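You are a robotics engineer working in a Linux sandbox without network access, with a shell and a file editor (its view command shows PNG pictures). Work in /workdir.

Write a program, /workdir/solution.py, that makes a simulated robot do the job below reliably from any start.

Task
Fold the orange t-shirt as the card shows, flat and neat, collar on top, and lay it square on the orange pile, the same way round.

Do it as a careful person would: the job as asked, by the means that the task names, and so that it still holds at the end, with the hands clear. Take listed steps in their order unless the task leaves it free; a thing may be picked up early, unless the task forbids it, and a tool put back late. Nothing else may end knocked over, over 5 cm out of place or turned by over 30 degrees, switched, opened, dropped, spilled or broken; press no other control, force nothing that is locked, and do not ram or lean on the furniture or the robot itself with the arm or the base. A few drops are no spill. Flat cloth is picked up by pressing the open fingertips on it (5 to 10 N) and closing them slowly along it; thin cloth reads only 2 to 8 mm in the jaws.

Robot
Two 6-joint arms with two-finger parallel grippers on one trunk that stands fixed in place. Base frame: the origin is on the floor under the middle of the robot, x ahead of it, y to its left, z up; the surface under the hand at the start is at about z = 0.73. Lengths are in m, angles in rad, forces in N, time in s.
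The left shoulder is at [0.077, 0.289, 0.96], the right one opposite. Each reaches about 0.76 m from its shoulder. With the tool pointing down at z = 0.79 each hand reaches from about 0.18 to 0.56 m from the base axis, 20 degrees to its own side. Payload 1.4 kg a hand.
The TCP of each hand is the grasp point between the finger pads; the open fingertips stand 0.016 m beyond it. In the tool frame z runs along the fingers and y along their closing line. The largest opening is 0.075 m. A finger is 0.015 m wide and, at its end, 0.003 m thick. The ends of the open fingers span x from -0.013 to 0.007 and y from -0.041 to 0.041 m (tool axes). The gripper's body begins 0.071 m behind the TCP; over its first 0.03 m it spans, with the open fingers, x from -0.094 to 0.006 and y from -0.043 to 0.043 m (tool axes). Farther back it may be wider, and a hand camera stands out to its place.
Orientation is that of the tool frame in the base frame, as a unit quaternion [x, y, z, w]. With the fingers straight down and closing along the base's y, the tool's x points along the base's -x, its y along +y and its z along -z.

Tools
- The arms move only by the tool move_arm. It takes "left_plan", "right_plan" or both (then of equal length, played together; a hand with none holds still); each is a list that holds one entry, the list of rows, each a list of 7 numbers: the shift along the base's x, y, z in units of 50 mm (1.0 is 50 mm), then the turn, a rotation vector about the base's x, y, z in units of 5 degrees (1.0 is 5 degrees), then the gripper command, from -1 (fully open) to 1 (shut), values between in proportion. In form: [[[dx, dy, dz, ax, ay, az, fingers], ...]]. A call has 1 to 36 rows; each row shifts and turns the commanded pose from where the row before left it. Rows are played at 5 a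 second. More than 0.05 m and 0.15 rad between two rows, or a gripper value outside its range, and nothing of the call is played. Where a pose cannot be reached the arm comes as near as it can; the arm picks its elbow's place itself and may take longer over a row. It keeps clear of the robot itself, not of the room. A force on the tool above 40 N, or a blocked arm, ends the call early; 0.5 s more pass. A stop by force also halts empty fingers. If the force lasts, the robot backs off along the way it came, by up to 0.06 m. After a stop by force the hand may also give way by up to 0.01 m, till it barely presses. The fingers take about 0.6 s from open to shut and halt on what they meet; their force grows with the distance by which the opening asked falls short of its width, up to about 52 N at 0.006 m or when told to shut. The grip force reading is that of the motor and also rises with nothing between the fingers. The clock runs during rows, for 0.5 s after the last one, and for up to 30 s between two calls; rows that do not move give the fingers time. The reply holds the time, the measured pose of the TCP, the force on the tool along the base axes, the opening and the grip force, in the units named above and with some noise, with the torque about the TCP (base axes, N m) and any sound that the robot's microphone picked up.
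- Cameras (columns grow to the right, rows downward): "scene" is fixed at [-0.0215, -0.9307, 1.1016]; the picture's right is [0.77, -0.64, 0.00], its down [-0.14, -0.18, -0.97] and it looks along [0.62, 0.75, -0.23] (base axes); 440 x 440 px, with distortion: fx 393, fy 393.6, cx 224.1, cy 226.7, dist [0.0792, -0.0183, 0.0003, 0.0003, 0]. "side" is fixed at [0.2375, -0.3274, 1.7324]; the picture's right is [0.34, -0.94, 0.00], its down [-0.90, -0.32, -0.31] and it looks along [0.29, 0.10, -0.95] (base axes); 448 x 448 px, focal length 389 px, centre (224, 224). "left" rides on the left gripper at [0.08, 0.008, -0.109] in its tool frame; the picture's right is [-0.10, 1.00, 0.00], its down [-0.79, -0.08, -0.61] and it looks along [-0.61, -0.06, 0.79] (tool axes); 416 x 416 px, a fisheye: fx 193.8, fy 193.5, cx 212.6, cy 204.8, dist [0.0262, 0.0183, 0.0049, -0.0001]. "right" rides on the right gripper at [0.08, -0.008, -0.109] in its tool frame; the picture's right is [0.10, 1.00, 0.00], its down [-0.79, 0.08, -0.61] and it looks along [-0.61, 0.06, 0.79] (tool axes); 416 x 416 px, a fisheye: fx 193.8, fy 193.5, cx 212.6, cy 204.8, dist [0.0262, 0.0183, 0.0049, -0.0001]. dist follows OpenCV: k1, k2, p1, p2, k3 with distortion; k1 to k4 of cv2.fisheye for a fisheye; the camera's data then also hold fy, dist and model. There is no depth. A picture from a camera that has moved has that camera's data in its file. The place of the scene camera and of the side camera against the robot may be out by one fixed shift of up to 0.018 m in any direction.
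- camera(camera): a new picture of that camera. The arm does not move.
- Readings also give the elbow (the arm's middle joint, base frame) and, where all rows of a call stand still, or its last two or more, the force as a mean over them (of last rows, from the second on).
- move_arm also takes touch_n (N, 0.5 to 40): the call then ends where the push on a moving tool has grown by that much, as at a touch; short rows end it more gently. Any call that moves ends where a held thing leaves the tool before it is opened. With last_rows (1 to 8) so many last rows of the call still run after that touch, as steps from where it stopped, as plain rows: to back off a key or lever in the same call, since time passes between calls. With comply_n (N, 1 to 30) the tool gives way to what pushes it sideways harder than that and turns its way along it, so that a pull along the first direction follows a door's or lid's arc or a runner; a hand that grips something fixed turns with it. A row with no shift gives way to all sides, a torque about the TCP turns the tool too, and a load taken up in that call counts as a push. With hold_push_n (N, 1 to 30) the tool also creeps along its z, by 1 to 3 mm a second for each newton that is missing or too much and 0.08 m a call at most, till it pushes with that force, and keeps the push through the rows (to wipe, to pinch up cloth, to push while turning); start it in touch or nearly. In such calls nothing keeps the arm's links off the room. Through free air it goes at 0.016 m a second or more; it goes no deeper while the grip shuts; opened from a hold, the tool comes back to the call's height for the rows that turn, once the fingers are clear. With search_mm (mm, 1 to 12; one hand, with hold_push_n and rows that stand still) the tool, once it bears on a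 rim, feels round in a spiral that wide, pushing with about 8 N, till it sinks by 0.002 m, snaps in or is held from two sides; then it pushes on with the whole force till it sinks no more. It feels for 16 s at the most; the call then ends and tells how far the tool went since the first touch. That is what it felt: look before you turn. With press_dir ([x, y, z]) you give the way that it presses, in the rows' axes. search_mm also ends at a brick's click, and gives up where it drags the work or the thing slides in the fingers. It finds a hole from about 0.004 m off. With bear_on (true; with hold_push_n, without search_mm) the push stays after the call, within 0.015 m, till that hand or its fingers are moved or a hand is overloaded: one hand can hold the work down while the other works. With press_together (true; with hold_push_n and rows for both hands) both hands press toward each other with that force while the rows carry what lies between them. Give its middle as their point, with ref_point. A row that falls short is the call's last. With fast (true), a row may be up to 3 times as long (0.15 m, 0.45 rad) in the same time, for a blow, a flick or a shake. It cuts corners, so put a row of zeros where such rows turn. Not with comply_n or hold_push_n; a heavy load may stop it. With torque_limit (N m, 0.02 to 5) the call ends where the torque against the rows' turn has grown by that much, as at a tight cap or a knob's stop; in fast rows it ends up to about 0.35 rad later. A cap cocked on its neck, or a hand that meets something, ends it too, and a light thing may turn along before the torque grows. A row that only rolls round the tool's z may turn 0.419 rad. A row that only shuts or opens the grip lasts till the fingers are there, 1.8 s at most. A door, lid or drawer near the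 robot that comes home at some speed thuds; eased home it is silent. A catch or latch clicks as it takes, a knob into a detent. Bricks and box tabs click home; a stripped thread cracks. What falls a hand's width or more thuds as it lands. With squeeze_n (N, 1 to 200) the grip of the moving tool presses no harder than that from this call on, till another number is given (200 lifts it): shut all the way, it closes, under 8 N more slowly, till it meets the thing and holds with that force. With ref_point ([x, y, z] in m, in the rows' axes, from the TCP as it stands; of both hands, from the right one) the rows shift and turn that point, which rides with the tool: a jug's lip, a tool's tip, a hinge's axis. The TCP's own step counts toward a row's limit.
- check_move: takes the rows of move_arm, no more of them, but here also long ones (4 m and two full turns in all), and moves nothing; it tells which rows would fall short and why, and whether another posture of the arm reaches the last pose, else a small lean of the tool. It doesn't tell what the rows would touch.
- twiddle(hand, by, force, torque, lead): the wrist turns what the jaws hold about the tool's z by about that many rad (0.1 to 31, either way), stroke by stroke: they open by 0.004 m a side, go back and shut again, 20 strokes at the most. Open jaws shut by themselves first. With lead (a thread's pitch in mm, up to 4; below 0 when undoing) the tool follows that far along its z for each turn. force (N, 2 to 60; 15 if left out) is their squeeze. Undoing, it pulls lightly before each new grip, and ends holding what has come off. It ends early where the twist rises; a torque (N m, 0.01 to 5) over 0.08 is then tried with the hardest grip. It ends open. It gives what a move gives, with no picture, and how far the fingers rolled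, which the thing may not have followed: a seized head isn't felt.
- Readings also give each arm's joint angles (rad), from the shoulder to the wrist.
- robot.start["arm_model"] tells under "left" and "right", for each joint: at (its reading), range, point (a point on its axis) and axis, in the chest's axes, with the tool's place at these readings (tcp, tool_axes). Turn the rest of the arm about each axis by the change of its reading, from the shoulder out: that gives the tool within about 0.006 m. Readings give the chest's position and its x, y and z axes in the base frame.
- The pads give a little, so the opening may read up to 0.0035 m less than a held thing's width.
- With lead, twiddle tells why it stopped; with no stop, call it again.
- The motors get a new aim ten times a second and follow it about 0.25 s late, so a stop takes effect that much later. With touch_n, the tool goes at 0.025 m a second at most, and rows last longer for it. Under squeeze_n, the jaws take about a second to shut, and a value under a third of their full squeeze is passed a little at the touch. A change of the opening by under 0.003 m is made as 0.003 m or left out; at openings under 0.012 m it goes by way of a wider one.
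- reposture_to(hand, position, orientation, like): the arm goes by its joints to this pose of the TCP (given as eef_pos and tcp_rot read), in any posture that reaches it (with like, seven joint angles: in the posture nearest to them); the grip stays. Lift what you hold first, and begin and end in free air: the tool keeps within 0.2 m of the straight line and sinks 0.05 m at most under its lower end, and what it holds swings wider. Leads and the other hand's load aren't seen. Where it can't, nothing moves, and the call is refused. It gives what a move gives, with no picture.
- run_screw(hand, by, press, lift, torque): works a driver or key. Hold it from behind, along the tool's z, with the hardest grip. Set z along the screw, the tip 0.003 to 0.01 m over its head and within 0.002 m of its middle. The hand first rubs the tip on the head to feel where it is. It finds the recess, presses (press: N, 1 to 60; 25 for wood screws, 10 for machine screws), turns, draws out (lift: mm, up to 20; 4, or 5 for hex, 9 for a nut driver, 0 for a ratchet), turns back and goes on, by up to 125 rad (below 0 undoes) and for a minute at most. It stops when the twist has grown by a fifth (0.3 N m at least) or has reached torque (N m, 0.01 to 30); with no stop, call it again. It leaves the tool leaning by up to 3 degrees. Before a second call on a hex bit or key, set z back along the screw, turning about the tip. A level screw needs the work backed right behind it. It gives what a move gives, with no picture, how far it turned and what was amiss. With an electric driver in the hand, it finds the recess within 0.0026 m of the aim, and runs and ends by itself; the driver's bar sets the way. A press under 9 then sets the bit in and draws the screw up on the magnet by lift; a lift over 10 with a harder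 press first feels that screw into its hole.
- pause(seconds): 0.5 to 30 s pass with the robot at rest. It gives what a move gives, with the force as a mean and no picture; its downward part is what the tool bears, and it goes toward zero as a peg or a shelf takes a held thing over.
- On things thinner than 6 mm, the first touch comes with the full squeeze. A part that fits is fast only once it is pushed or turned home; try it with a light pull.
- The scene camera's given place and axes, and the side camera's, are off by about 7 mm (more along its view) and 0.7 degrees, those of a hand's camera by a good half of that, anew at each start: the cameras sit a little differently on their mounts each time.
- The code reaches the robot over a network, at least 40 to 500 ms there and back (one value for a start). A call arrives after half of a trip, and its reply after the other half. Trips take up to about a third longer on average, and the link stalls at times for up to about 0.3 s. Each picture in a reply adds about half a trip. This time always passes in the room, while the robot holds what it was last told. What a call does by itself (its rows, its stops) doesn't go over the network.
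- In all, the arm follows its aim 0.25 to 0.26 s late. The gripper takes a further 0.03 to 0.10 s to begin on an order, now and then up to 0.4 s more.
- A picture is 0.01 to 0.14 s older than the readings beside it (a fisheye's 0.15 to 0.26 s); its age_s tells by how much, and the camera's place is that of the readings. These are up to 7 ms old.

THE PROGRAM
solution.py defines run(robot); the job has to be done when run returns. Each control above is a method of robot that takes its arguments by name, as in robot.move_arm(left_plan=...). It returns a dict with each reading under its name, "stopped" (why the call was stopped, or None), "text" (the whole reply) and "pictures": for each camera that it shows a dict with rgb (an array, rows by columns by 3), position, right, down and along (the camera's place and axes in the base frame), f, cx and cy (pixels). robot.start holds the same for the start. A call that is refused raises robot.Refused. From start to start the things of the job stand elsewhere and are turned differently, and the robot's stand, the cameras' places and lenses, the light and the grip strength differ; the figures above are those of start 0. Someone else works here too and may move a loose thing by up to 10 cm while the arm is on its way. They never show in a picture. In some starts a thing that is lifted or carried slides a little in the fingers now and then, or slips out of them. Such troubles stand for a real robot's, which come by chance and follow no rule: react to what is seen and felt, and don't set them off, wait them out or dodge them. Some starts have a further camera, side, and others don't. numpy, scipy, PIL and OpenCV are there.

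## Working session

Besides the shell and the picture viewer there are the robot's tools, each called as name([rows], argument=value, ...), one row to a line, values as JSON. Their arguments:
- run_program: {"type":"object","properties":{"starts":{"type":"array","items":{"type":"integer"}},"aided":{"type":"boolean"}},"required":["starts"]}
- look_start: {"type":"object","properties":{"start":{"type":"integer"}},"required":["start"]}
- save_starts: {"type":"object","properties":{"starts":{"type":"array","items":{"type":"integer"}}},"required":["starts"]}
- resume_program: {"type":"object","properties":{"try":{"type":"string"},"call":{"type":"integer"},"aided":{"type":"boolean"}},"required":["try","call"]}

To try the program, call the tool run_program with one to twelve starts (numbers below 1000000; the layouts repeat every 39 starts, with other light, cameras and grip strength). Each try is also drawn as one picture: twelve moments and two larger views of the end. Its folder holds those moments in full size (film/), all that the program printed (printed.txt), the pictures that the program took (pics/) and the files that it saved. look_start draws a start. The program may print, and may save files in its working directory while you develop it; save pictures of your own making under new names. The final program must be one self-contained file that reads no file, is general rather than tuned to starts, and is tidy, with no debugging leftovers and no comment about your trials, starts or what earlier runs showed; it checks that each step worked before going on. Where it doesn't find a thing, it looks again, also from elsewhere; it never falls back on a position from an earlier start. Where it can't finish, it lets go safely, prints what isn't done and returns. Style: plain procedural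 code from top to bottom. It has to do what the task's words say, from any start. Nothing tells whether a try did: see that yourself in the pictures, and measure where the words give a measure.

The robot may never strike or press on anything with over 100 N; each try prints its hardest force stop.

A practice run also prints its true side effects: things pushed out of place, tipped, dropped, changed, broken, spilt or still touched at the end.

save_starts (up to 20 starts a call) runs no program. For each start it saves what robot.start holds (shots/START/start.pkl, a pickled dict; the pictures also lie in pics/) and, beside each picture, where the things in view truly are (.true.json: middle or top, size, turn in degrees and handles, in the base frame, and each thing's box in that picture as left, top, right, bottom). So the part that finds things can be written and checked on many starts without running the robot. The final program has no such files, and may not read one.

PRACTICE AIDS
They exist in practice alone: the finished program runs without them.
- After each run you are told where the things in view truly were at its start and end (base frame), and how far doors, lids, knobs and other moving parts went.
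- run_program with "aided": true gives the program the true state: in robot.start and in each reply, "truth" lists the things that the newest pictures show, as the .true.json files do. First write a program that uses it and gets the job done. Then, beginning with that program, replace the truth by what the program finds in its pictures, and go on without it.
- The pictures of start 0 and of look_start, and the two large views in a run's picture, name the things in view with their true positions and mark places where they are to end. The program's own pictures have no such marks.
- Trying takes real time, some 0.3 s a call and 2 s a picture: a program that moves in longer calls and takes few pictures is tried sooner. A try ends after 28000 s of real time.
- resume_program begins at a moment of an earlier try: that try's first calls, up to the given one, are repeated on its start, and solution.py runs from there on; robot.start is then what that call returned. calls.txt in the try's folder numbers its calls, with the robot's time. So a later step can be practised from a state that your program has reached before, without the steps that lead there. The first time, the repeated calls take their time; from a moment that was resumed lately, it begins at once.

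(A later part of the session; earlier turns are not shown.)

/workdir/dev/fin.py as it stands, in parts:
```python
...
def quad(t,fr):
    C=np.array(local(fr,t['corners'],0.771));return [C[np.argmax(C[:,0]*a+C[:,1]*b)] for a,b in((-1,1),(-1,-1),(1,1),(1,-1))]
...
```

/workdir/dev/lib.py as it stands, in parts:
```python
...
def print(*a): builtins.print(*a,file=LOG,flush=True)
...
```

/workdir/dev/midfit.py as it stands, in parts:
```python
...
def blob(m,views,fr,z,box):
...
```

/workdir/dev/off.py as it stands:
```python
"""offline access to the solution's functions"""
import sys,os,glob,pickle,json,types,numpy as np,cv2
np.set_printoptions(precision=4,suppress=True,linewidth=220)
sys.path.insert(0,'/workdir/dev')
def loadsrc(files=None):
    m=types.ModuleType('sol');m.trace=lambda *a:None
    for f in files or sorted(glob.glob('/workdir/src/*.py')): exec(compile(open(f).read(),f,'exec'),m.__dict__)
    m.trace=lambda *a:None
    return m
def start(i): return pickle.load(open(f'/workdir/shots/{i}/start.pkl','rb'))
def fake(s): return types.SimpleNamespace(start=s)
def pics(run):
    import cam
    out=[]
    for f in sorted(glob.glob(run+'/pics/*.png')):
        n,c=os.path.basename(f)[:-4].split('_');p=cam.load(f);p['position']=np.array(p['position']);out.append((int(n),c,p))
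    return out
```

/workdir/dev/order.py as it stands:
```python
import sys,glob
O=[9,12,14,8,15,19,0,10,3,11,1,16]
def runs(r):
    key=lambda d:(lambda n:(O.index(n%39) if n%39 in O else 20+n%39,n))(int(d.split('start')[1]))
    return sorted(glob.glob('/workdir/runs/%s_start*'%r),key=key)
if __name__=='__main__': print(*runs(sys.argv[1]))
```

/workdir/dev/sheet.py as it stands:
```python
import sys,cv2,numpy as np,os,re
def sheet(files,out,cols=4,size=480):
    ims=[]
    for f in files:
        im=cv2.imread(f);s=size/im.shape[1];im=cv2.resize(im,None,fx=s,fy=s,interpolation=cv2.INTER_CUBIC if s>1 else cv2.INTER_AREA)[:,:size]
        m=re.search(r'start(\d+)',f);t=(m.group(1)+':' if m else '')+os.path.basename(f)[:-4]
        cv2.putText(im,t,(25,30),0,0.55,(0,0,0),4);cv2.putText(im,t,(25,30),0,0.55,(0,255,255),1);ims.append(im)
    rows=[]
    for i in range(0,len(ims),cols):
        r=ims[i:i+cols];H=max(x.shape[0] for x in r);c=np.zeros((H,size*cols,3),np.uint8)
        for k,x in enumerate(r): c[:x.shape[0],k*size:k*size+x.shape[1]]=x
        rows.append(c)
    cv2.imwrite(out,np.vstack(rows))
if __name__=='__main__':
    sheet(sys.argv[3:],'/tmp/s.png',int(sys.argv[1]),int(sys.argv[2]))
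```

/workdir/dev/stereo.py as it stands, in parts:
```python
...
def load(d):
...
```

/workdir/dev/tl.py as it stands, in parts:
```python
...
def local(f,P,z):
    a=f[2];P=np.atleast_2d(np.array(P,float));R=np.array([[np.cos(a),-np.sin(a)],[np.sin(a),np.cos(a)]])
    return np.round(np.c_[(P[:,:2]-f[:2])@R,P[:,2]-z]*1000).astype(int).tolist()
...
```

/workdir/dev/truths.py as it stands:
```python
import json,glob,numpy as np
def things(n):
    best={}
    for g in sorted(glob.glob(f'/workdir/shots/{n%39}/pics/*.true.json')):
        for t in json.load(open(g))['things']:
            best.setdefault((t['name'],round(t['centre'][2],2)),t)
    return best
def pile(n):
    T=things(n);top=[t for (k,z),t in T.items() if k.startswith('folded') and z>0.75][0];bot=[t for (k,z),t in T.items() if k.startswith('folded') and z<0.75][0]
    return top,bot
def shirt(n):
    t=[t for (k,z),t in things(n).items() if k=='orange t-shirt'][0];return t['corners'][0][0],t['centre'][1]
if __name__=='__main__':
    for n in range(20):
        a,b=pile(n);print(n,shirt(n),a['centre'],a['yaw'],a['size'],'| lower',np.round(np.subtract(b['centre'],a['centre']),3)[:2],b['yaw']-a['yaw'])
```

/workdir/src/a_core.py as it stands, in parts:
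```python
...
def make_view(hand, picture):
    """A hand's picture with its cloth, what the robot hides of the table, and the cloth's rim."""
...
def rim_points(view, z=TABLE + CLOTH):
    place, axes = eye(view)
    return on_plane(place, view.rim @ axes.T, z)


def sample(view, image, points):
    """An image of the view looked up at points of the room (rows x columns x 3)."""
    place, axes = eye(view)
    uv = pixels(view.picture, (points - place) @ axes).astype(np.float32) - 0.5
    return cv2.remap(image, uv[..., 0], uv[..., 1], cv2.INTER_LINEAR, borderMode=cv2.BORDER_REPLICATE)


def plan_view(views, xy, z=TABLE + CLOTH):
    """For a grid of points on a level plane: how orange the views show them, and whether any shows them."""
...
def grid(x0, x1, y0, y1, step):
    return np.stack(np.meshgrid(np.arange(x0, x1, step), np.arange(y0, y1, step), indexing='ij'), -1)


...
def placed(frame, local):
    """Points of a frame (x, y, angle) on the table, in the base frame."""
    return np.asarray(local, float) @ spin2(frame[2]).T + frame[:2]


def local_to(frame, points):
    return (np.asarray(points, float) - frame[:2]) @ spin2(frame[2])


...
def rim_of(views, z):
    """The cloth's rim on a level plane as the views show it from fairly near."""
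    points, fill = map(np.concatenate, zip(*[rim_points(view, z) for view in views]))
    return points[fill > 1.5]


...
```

View /tmp/out.png

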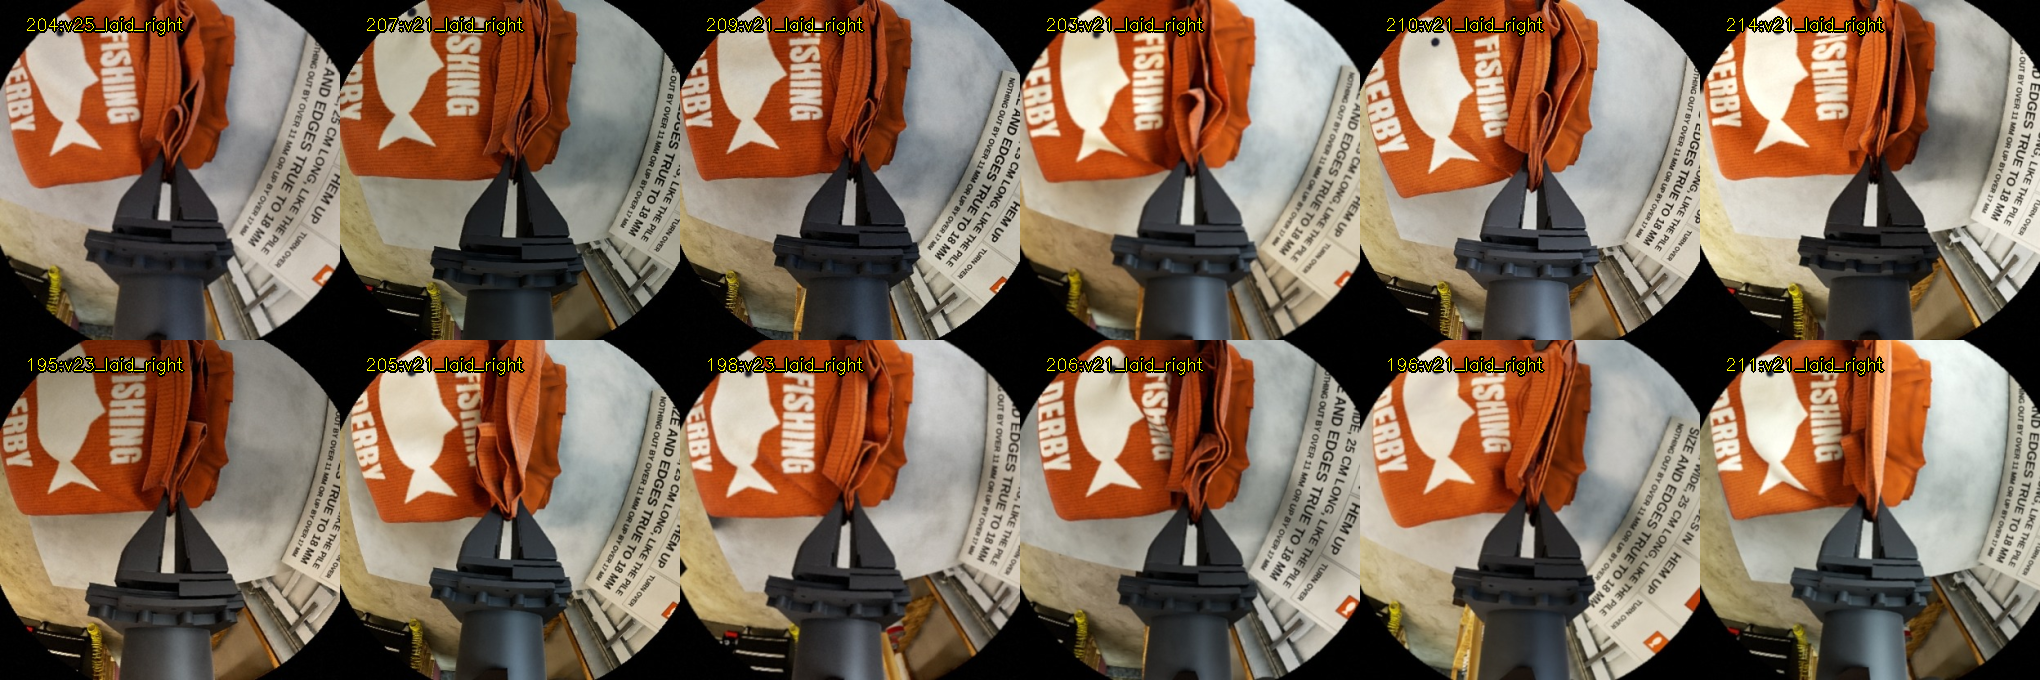

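```bash
cd /workdir; cat > dev/laidfit.py <<'E'
import sys;sys.path.insert(0,'/workdir/dev')
from stereo import *
import order,glob,tl,fin,json
exec(open('/workdir/dev/midfit.py').read().split('R=[]')[0].split('import order,glob,tl,fin')[1])
def laid(m,d):
    ref=cv2.imread(sorted(glob.glob(d+'/v*_laid_right.jpg'))[-1]).astype(float)
    f=min(sorted(glob.glob(d+'/pics/*_right.png'))[-16:],key=lambda f:np.abs(cv2.imread(f)-ref).mean())
    p={k:(np.array(v) if isinstance(v,list) else v) for k,v in json.load(open(f[:-3]+'json')).items()};p['rgb']=cv2.imread(f)[:,:,::-1].copy()
    return m.make_view('right',p)
R=[]
for run in sys.argv[1].split(','):
  for d in order.runs(run):
    m,n=load(d)
    if n in(170,171,175,156,166): continue
    fr=pickle.load(open(d+'/state.pkl','rb'))['pile'];T=tl.load(d);v=laid(m,d)
    u,w=m.local_to(fr,m.rim_of([v],0.786)).T
    r=[np.median(w[(u>a)&(u<b)&(w<-0.06)&(w>-0.16)])*1e3 for a,b in((-0.1,-0.06),(-0.04,0))]
    u,w=m.local_to(fr,m.rim_points(v,0.79)[0]).T
    near=np.median(u[(w<-0.03)&(w>-0.08)&(u<-0.07)&(u>-0.2)])*1e3
    V=[m.make_view(c,p) for c,p in pickle.load(open(d+'/set_end2.pkl','rb'))];e=blob(m,[V[0],V[3]],fr,0.792,(-0.09,0.04,-0.1,0.1))
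    t=T['end0'];q=fin.quad(t,t['pile']);c=tl.local(t['pile'],t['centre'],0)[0]
    row=[r[0],r[1],r[0]-r[1],near,e[0],e[1],e[2],(q[0][1]+q[1][1])/2,q[1][1],q[1][0],q[3][0]-q[2][0],c[0]];R.append(row)
    print(n,'laid: right %5.0f %5.0f slant %4.0f near %5.0f | end: fish u %4.0f v %4.0f ang %4.1f | truth fold v %4.0f right %4.0f u %4.0f | skew %3.0f centre u %3.0f'%tuple(row))
R=np.array(R);np.set_printoptions(precision=2,suppress=True,linewidth=200);print(np.nanmean(R,0),np.nanstd(R,0),sep='\n');R=R[~np.isnan(R).any(1)];print(np.corrcoef(R.T)[:4,4:])
E
python3 dev/laidfit.py 024,025 2>&1 | grep -v Warn
```

```text
165 laid: right  -115  -106 slant   -8 near  -118 | end: fish u  -25 v  -11 ang 14.5 | truth fold v  -10 right -114 u -112 | skew  39 centre u -17
168 laid: right  -103   -69 slant  -34 near  -120 | end: fish u  -14 v    2 ang  2.9 | truth fold v   -6 right -105 u -108 | skew  15 centre u  -9
164 laid: right  -103   -72 slant  -31 near  -118 | end: fish u  -11 v    1 ang  0.6 | truth fold v   -8 right  -99 u -120 | skew  11 centre u  -8
159 laid: right   -98   -92 slant   -6 near  -114 | end: fish u  -24 v    3 ang  2.2 | truth fold v    3 right  -97 u -117 | skew  -3 centre u  -4
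167 laid: right  -103  -100 slant   -3 near  -115 | end: fish u  -26 v   -2 ang -0.2 | truth fold v   -4 right -100 u -116 | skew -11 centre u  -8
157 laid: right  -102   -72 slant  -31 near  -100 | end: fish u  -21 v   -0 ang  0.6 | truth fold v   -2 right  -94 u -130 | skew  12 centre u -14
172 laid: right  -110   -66 slant  -44 near  -101 | end: fish u   -3 v    2 ang -0.9 | truth fold v    1 right -103 u -114 | skew -14 centre u  -5
204 laid: right   -98   -74 slant  -25 near  -102 | end: fish u  -49 v   -4 ang  8.9 | truth fold v   -8 right -118 u -115 | skew  12 centre u -27
207 laid: right   -99   -99 slant    0 near   -98 | end: fish u  -44 v    5 ang -0.7 | truth fold v    2 right -103 u -129 | skew -13 centre u -21
209 laid: right   -91   -87 slant   -5 near  -111 | end: fish u  -45 v    1 ang  3.8 | truth fold v    0 right -104 u -128 | skew  -2 centre u -22
203 laid: right   -86   -77 slant   -9 near  -129 | end: fish u  -46 v   -8 ang  3.4 | truth fold v   -8 right -107 u -125 | skew   4 centre u -24
210 laid: right  -124  -111 slant  -13 near  -104 | end: fish u  -42 v  -14 ang 11.1 | truth fold v  -22 right -124 u -106 | skew  31 centre u -17
214 laid: right  -102   -96 slant   -5 near  -129 | end: fish u  -39 v    3 ang  3.9 | truth fold v  -10 right -107 u -120 | skew   2 centre u -18
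195 laid: right  -102   -74 slant  -28 near  -119 | end: fish u  -38 v   -2 ang  2.7 | truth fold v   -6 right -105 u -126 | skew  14 centre u -22
205 laid: right  -104   -71 slant  -33 near   -94 | end: fish u   -9 v   -9 ang -0.1 | truth fold v   -2 right -100 u  -95 | skew  12 centre u   4
198 laid: right   -80   -76 slant   -4 near  -100 | end: fish u  -44 v   -8 ang  3.7 | truth fold v   -8 right -111 u -126 | skew  -2 centre u -23
206 laid: right  -107  -103 slant   -4 near   -98 | end: fish u  -33 v   -3 ang  2.2 | truth fold v   -6 right -104 u -112 | skew  -8 centre u  -8
196 laid: right  -110   -96 slant  -14 near  -120 | end: fish u  -34 v    9 ang  5.2 | truth fold v  -10 right -111 u -112 | skew   8 centre u -16
211 laid: right  -107   -76 slant  -31 near  -105 | end: fish u  -42 v   -4 ang  6.7 | truth fold v  -12 right -108 u -108 | skew  17 centre u -12
[-102.34  -85.06  -17.27 -110.3   -30.99   -1.96    3.72   -6.11 -106.   -116.79    6.53  -14.26]
[ 9.55 14.21 13.47 10.58 13.85  5.9   4.02  5.78  7.12  8.98 13.74  7.97]
[[-0.33  0.12 -0.37  0.43  0.29 -0.58 -0.47 -0.36]
 [ 0.34  0.12 -0.42  0.31  0.36 -0.07 -0.09  0.12]
 [-0.59 -0.04  0.18 -0.03 -0.17 -0.34 -0.24 -0.39]
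 [ 0.1  -0.22 -0.17  0.19  0.04  0.19 -0.18  0.24]]
```

```bash
cd /workdir; python3 - <<'E'
s=open('dev/laidfit.py').read()
a=s.index("    u,w=m.local_to(fr,m.rim_of([v],0.786)).T");b=s.index("    V=[m.make_view")
s=s[:a]+"""    g=m.grid(-0.19,0.02,-0.17,0,0.001);c,seen=m.plan_view([v],m.placed(fr,g),0.786)
    P=np.concatenate([m.placed(fr,g),np.full(g.shape[:2]+(1,),0.786)],-1);c=m.sample(v,v.cloth,P)>0.5
    c=cv2.morphologyEx(c.astype(np.uint8),cv2.MORPH_OPEN,np.ones((3,3)))>0
    side=g[0,c.argmax(1),1]*1e3;U=g[:,0,0]
    r=[np.median(side[(U>a)&(U<b)]) for a,b in((-0.095,-0.06),(-0.02,0.01))]
    W=g[0,:,1];near=np.median(g[c.argmax(0),0,0][(W>-0.09)&(W<-0.06)])*1e3
    im=m.sample(v,v.picture['rgb'],P)[::-1,::-1,::-1].copy();cv2.rectangle(im,(0,0),(102,134),(255,0,0),1);cv2.putText(im,str(n),(5,18),0,0.5,(0,255,255),1);IM.append(im)
"""+s[b:]
s=s.replace("R=[]\nfor run","R=[];IM=[]\nfor run")
s+="\nwhile len(IM)%10: IM.append(IM[0]*0)\ncv2.imwrite('/tmp/a.png',np.vstack([np.hstack(IM[i:i+10]) for i in range(0,len(IM),10)]))\n"
open('dev/laidfit.py','w').write(s)
E
python3 dev/laidfit.py 024,025 2>&1 | grep -v Warn
```

```text
165 laid: right  -114  -104 slant  -10 near  -122 | end: fish u  -25 v  -11 ang 14.5 | truth fold v  -10 right -114 u -112 | skew  39 centre u -17
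168 laid: right  -102   -98 slant   -4 near  -121 | end: fish u  -14 v    2 ang  2.9 | truth fold v   -6 right -105 u -108 | skew  15 centre u  -9
164 laid: right  -103  -100 slant   -3 near  -122 | end: fish u  -11 v    1 ang  0.6 | truth fold v   -8 right  -99 u -120 | skew  11 centre u  -8
159 laid: right   -98   -92 slant   -6 near  -115 | end: fish u  -24 v    3 ang  2.2 | truth fold v    3 right  -97 u -117 | skew  -3 centre u  -4
167 laid: right  -102   -98 slant   -4 near  -117 | end: fish u  -26 v   -2 ang -0.2 | truth fold v   -4 right -100 u -116 | skew -11 centre u  -8
157 laid: right  -102   -99 slant   -3 near  -127 | end: fish u  -21 v   -0 ang  0.6 | truth fold v   -2 right  -94 u -130 | skew  12 centre u -14
172 laid: right  -109   -99 slant  -10 near  -119 | end: fish u   -3 v    2 ang -0.9 | truth fold v    1 right -103 u -114 | skew -14 centre u  -5
204 laid: right  -119  -107 slant  -12 near  -119 | end: fish u  -49 v   -4 ang  8.9 | truth fold v   -8 right -118 u -115 | skew  12 centre u -27
207 laid: right   -99   -99 slant    0 near  -134 | end: fish u  -44 v    5 ang -0.7 | truth fold v    2 right -103 u -129 | skew -13 centre u -21
209 laid: right  -106  -102 slant   -4 near  -129 | end: fish u  -45 v    1 ang  3.8 | truth fold v    0 right -104 u -128 | skew  -2 centre u -22
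203 laid: right  -110  -103 slant   -7 near  -134 | end: fish u  -46 v   -8 ang  3.4 | truth fold v   -8 right -107 u -125 | skew   4 centre u -24
210 laid: right  -123  -107 slant  -16 near  -123 | end: fish u  -42 v  -14 ang 11.1 | truth fold v  -22 right -124 u -106 | skew  31 centre u -17
214 laid: right  -103   -97 slant   -6 near  -132 | end: fish u  -39 v    3 ang  3.9 | truth fold v  -10 right -107 u -120 | skew   2 centre u -18
195 laid: right  -102   -98 slant   -4 near  -121 | end: fish u  -38 v   -2 ang  2.7 | truth fold v   -6 right -105 u -126 | skew  14 centre u -22
205 laid: right  -105   -98 slant   -7 near  -100 | end: fish u   -9 v   -9 ang -0.1 | truth fold v   -2 right -100 u  -95 | skew  12 centre u   4
198 laid: right  -105  -101 slant   -4 near  -115 | end: fish u  -44 v   -8 ang  3.7 | truth fold v   -8 right -111 u -126 | skew  -2 centre u -23
206 laid: right  -107  -100 slant   -7 near  -113 | end: fish u  -33 v   -3 ang  2.2 | truth fold v   -6 right -104 u -112 | skew  -8 centre u  -8
196 laid: right  -112   -95 slant  -17 near  -122 | end: fish u  -34 v    9 ang  5.2 | truth fold v  -10 right -111 u -112 | skew   8 centre u -16
211 laid: right  -109   -97 slant  -12 near  -119 | end: fish u  -42 v   -4 ang  6.7 | truth fold v  -12 right -108 u -108 | skew  17 centre u -12
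[-106.84  -99.76   -7.08 -121.32  -30.99   -1.96    3.72   -6.11 -106.   -116.79    6.53  -14.26]
[ 6.39  3.68  4.39  7.87 13.85  5.9   4.02  5.78  7.12  8.98 13.74  7.97]
[[ 0.3   0.54 -0.76  0.73  0.86 -0.39 -0.54  0.32]
 [ 0.33  0.67 -0.56  0.52  0.67 -0.01 -0.4   0.5 ]
 [ 0.16  0.22 -0.64  0.63  0.7  -0.56 -0.45  0.05]
 [ 0.45 -0.28 -0.1   0.08  0.1   0.68  0.04  0.66]]
```

View /tmp/a.png

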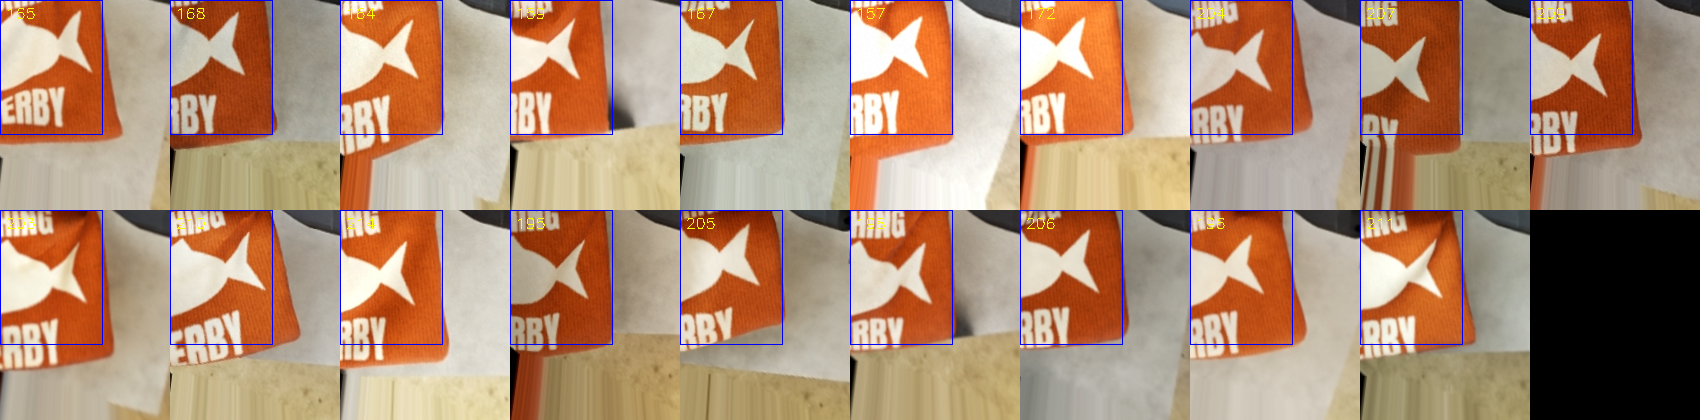

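```bash
cd /workdir; d=runs/025_start205; python3 dev/sheet.py 4 480 $d/v*_round.jpg $d/v*carry0_scene.jpg $d/v*mid0_scene.jpg $d/v*laid_scene.jpg $d/v*laid_right.jpg $d/v*end0_scene.jpg $d/v*end1_scene.jpg $d/v*end2_scene.jpg; python3 dev/tl.py 025 round carry0 laid end0 | grep -A4 "^205\|^211" | cut -c1-200; grep -B6 "^PINCH turn_over" $d/log.txt | cut -c1-200; grep "^PILE" $d/log.txt
```

```text
205 hem 0.779 sweep 0.027 pleat 0.061
    round corn [[-106,-98],[111,-99],[118,100],[-110,89]] own [[-100,48,6],[-110,-12,5],[-36,57,6],[-27,-45,13]] neck [-119,0,2] top 0.763
    carry0 corn [[-164,-99],[-121,-104],[-103,77],[-147,123]] own [[-167,81,223],[-193,-1,231],[-171,54,161],[-148,-25,183]] neck [-174,11,211] top 1.037 pile moved [0,0,0]
    laid corn [[-98,-98],[53,-88],[45,120],[-101,96]] own [[40,76,39],[21,-9,55],[6,58,29],[32,-23,7]] neck [31,7,31] top 0.842 pile moved [0,0,0]
    end0 corn [[-95,-100],[131,-68],[119,115],[-101,95]] own [[117,76,25],[118,9,17],[8,58,30],[35,-22,10]] neck [94,-6,30] top 0.821 pile moved [0,0,0]
--
211 hem 0.772 sweep 0.045 pleat 0.067
    round corn [[-104,-85],[115,-77],[114,113],[-104,109]] own [[-109,55,6],[-101,-7,4],[-30,73,5],[-17,-54,9]] neck [-114,17,2] top 0.762
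    carry0 corn [[-158,-120],[-118,-121],[-152,105],[-163,100]] own [[-166,53,209],[-190,-25,219],[-171,51,143],[-149,-71,168]] neck [-176,9,201] top 1.025 pile moved [0,0,0]
    laid corn [[-108,-108],[52,-95],[28,105],[-120,84]] own [[37,50,45],[16,-30,44],[8,53,27],[19,-64,8]] neck [25,6,32] top 0.838 pile moved [1,-1,0]
    end0 corn [[-108,-108],[117,-89],[100,107],[-120,84]] own [[107,45,11],[108,-10,15],[10,56,27],[19,-64,10]] neck [99,13,6] top 0.81 pile moved [1,-1,0]
AGREE turn_over_onto_pile 1.000
  t=197.5 w=1213 l [0.3211 0.0257 0.7487] err[-2  1 -1] F[0 0 3] w0.0689 g0 r [ 0.3391 -0.1317  0.7479] err[-4  0 -2] F[ 0 -1  2] w0.0689 g0 
  t=198.4 w=1224 r [ 0.3419 -0.1318  0.7487] err[-1  0 -1] F[2 0 0] w0.0689 g0 
  t=200.0 w=1242 l [0.3228 0.027  0.7359] err[-1  2 -1] F[-2  2 10] w0.0689 g0 r [ 0.3417 -0.1335  0.737 ] err[-1 -2  0] F[ 0 -1 12] w0.0689 g0 
  t=203.0 w=1290 l [0.3329 0.025  0.7368] err[9 0 0] F[-1  0  8] w0.0083 g47 r [ 0.3528 -0.1284  0.7382] err[10  4  1] F[0 0 8] w0.0070 g52 
  t=204.6 w=1314 l [0.3338 0.0247 0.7543] err[ 1  0 -1] F[-1 -1 -3] w0.0083 g47 r [ 0.3531 -0.1275  0.7555] err[ 0  1 -1] F[ 0 -1 -3] w0.0068 g52 
PINCH turn_over_onto_pile ['0.0083', '0.0068']
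PILE [ 0.3797 -0.4711  0.0971]
PILE [ 0.3817 -0.4763  0.1081]
```

View /tmp/s.png

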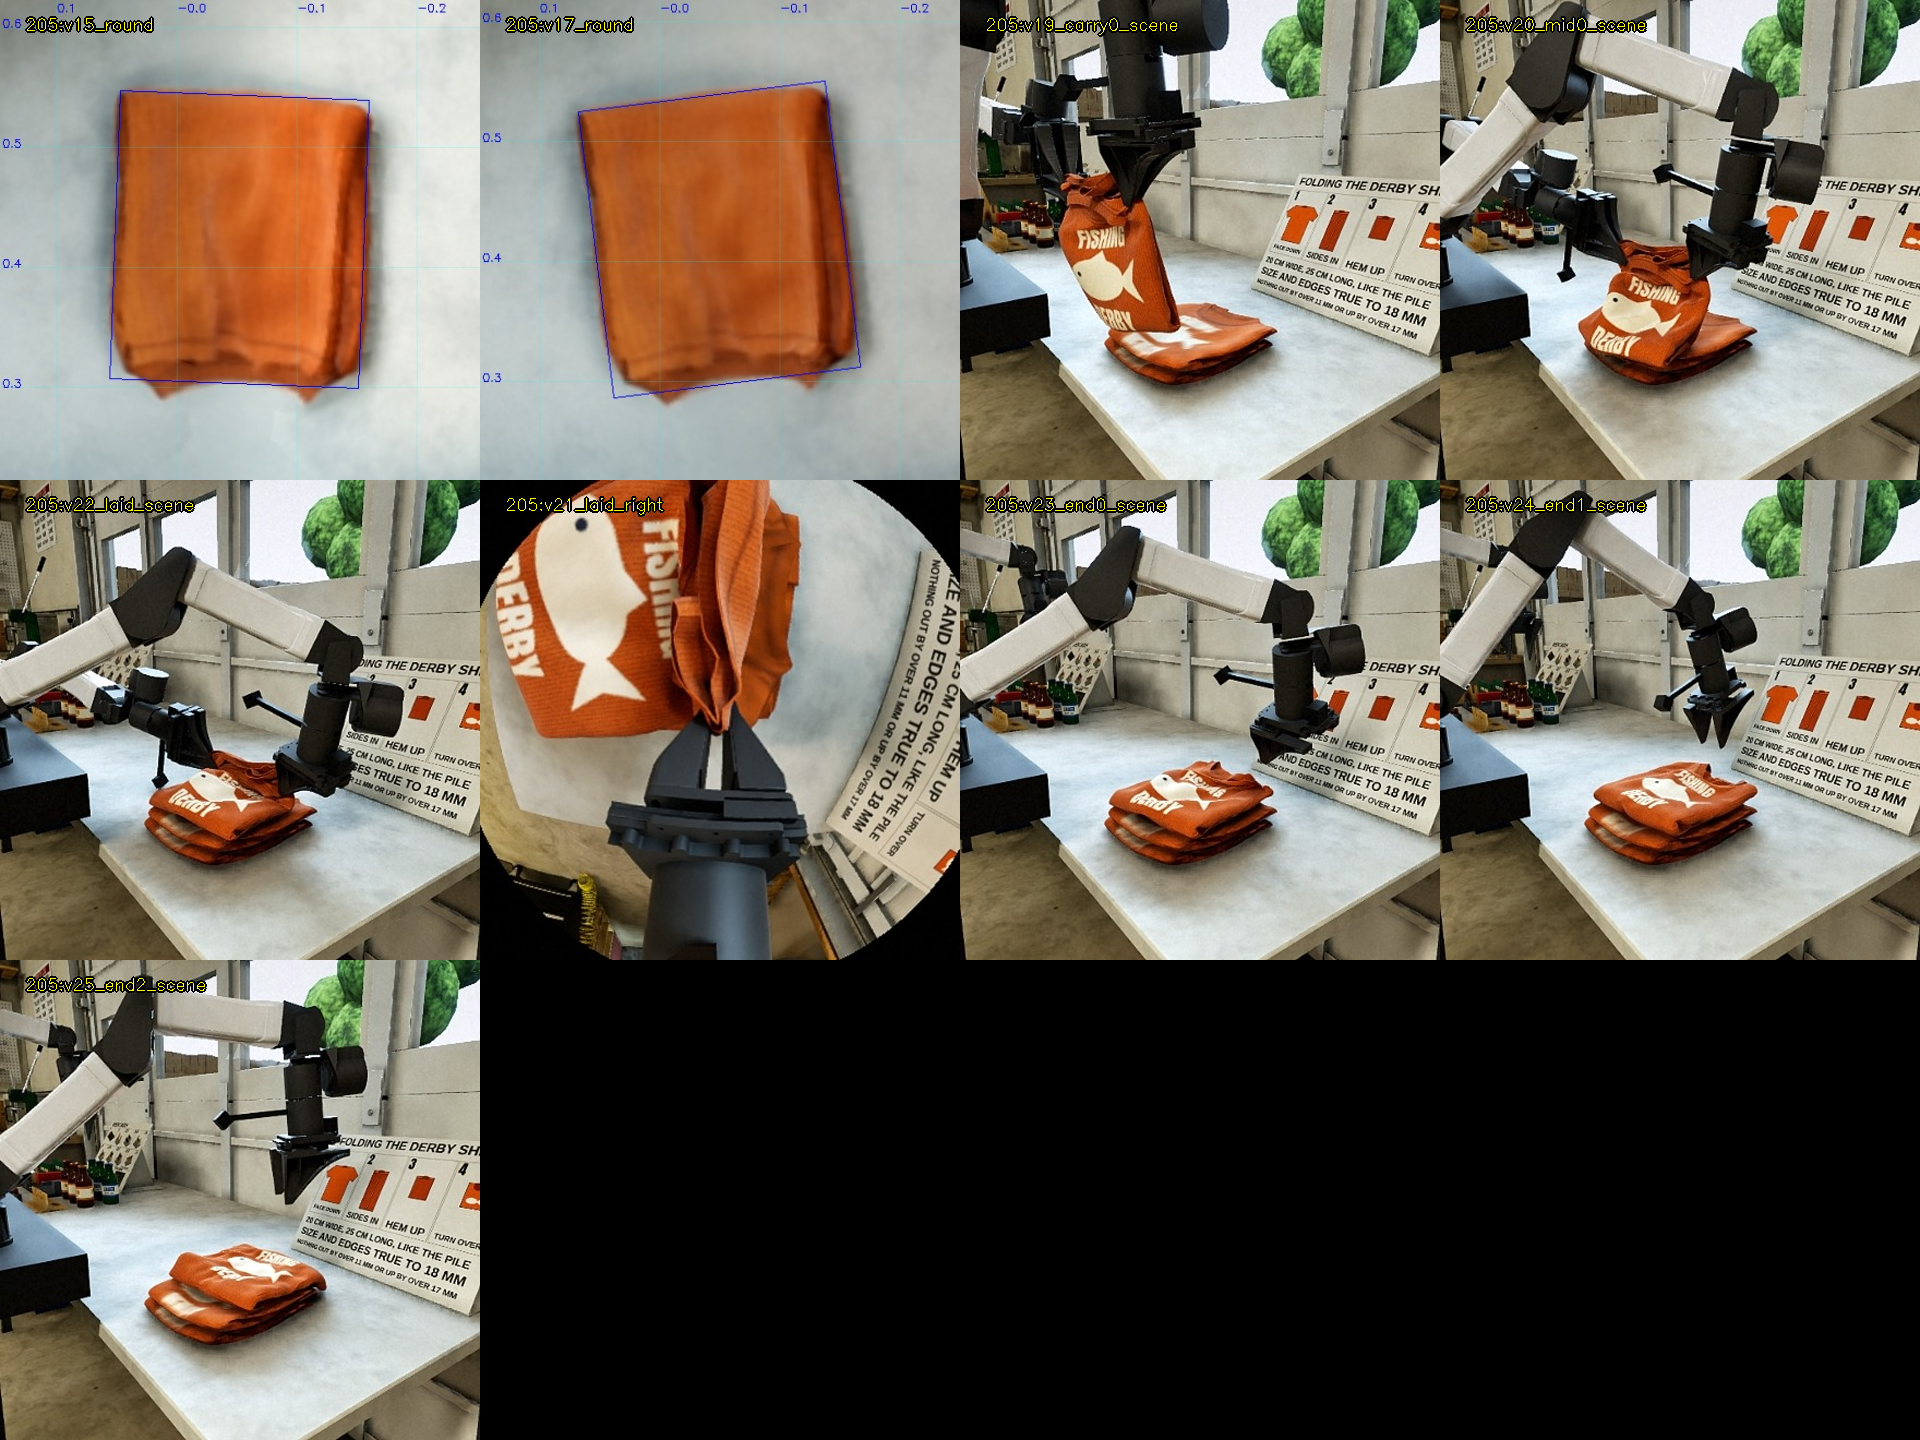

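```bash
cd /workdir; grep -B9 -A12 "^AGAIN" runs/025_start198/log.txt | cut -c1-200; grep -h "^PINCH" runs/02[345]_start*/log.txt | sed "s/[]'[,]//g" | awk '{n[$2]++; if(!($2 in a)||$3<a[$2])a[$2]=$3; if(!($2 in b)||$4<b[$2])b[$2]=$4; sa[$2]+=$3; sb[$2]+=$4} END{for(k in n) print k,n[k],"min",a[k],b[k],"mean",sa[k]/n[k],sb[k]/n[k]}'; grep -h "^AGAIN" runs/02[2345]_start*/log.txt | sort | uniq -c
```

```text
   pile strip [0.372, -0.257, 0.761] -95.0
  t=125.5 w=696 l [0.2544 0.1328 0.814 ] err[-1  3 -2] F[3 1 0] w0.0310 g0 r [ 0.2496 -0.0451  0.8157] err[ 0 -2  0] F[3 2 1] w0.0310 g0 
AGREE fold_hem_up 1.000
  t=127.4 w=704 l [0.2522 0.1327 0.7469] err[-3  2 -2] F[1 0 3] w0.0310 g0 r [ 0.2472 -0.0453  0.7466] err[-3 -2 -2] F[1 1 3] w0.0310 g0 
  t=128.4 w=711 l [0.2532 0.1316 0.747 ] err[-2  1 -2] F[3 0 0] w0.0310 g0 r [ 0.2483 -0.0454  0.7473] err[-2 -2 -2] F[-1 -2  0] w0.0310 g0 
  t=130.0 w=722 l [0.2509 0.1337 0.7329] err[-5  3 -3] F[-1  2 10] w0.0310 g0 r [ 0.2492 -0.0428  0.7343] err[-1  0 -2] F[-1 -3 11] w0.0309 g0 
  t=137.6 w=789 l [0.2533 0.1308 0.733 ] err[-2  0 -3] F[-1  1  8] w0.0000 g35 r [ 0.2535 -0.0376  0.7346] err[ 4  6 -1] F[ 0 -2 10] w0.0027 g49 
  t=139.2 w=803 l [0.2543 0.1285 0.7534] err[ 1 -2  2] F[-1  1 -2] w0.0000 g35 r [ 0.2544 -0.0379  0.7519] err[ 1  0 -1] F[ 0  0 -3] w0.0027 g50 
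  t=141.0 w=818 l [0.2617 0.1256 0.7782] err[ 8 -5  5] F[ 0  1 -1] w0.0310 g0 r [ 0.2599 -0.0305  0.7776] err[6 7 3] F[ 0 -1 -2] w0.0307 g0 
AGAIN fold_hem_up the fingers did not get hold of the cloth
  t=143.8 w=820 l [0.475  0.2535 0.9697] err[-6  2  0] F[-7  0 -3] w0.0750 g0 r [ 0.4789 -0.129   0.9685] err[-2  0 -2] F[-7 -2 -3] w0.0750 g0 
  spot [0.2306 0.043  0.0683] cover 0.92
SEE strip guess [0.2317 0.0442 0.0683] found [0.2237 0.0387 0.0871]
   truth {'centre': [0.489, 0.054, 0.736], 'corners': [[0.244, -0.063, 0.733], [0.7, -0.033, 0.734], [0.697, 0.163, 0.733], [0.238, 0.128, 0.732]], 'top_z': 0.752, 'own_corners': [[0.235, -0.006, 0.74
   pile strip [0.372, -0.257, 0.761] -95.0
  t=146.8 w=826 l [0.2533 0.1298 0.8167] err[3 3 1] F[ 4 -1  0] w0.0360 g0 r [ 0.2564 -0.0469  0.8139] err[ 0  0 -2] F[ 4  2 -1] w0.0360 g0 
AGREE fold_hem_up 0.995
  t=148.6 w=833 l [0.2473 0.1295 0.7468] err[-3  3 -2] F[2 0 2] w0.0360 g0 r [ 0.2532 -0.0497  0.7447] err[-3 -3 -4] F[0 0 3] w0.0360 g0 
  t=149.6 w=838 l [0.2491 0.128  0.7474] err[-1  1 -2] F[-1  1  0] w0.0360 g0 r [ 0.2547 -0.0487  0.7459] err[-1 -2 -3] F[ 1  2 -2] w0.0360 g0 
  t=151.2 w=849 l [0.2502 0.1275 0.7338] err[ 0  1 -2] F[1 1 7] w0.0360 g0 r [ 0.2537 -0.0471  0.7338] err[-2  0 -2] F[-2 -2 12] w0.0359 g0 
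  t=154.2 w=885 l [0.2522 0.1264 0.7331] err[ 2  0 -3] F[1 1 5] w0.0025 g50 r [ 0.2599 -0.0425  0.7343] err[ 4  4 -2] F[-1  0 10] w0.0045 g45 
  t=155.8 w=907 l [0.2543 0.1255 0.7528] err[ 2 -1  2] F[-1 -1 -3] w0.0025 g50 r [ 0.2606 -0.0423  0.7514] err[ 1  0 -1] F[ 0  0 -3] w0.0044 g45 
fold_hem_up 36 min 0.0020 0.0021 mean 0.00272778 0.00292778
turn_face_down 36 min 0.0028 0.0026 mean 0.00315278 0.00294444
fold_second_side 36 min 0.0022 0.0018 mean 0.00284722 0.00225
turn_over_onto_pile 30 min 0.0043 0.0041 mean 0.00727667 0.00694333
      1 AGAIN fold_hem_up the fingers did not get hold of the cloth
      6 AGAIN turn_over_onto_pile a hand did not get to the cloth
      9 AGAIN turn_over_onto_pile the fingers did not get hold of the cloth
      1 AGAIN turn_over_onto_pile the shirt was not where it had been seen
```

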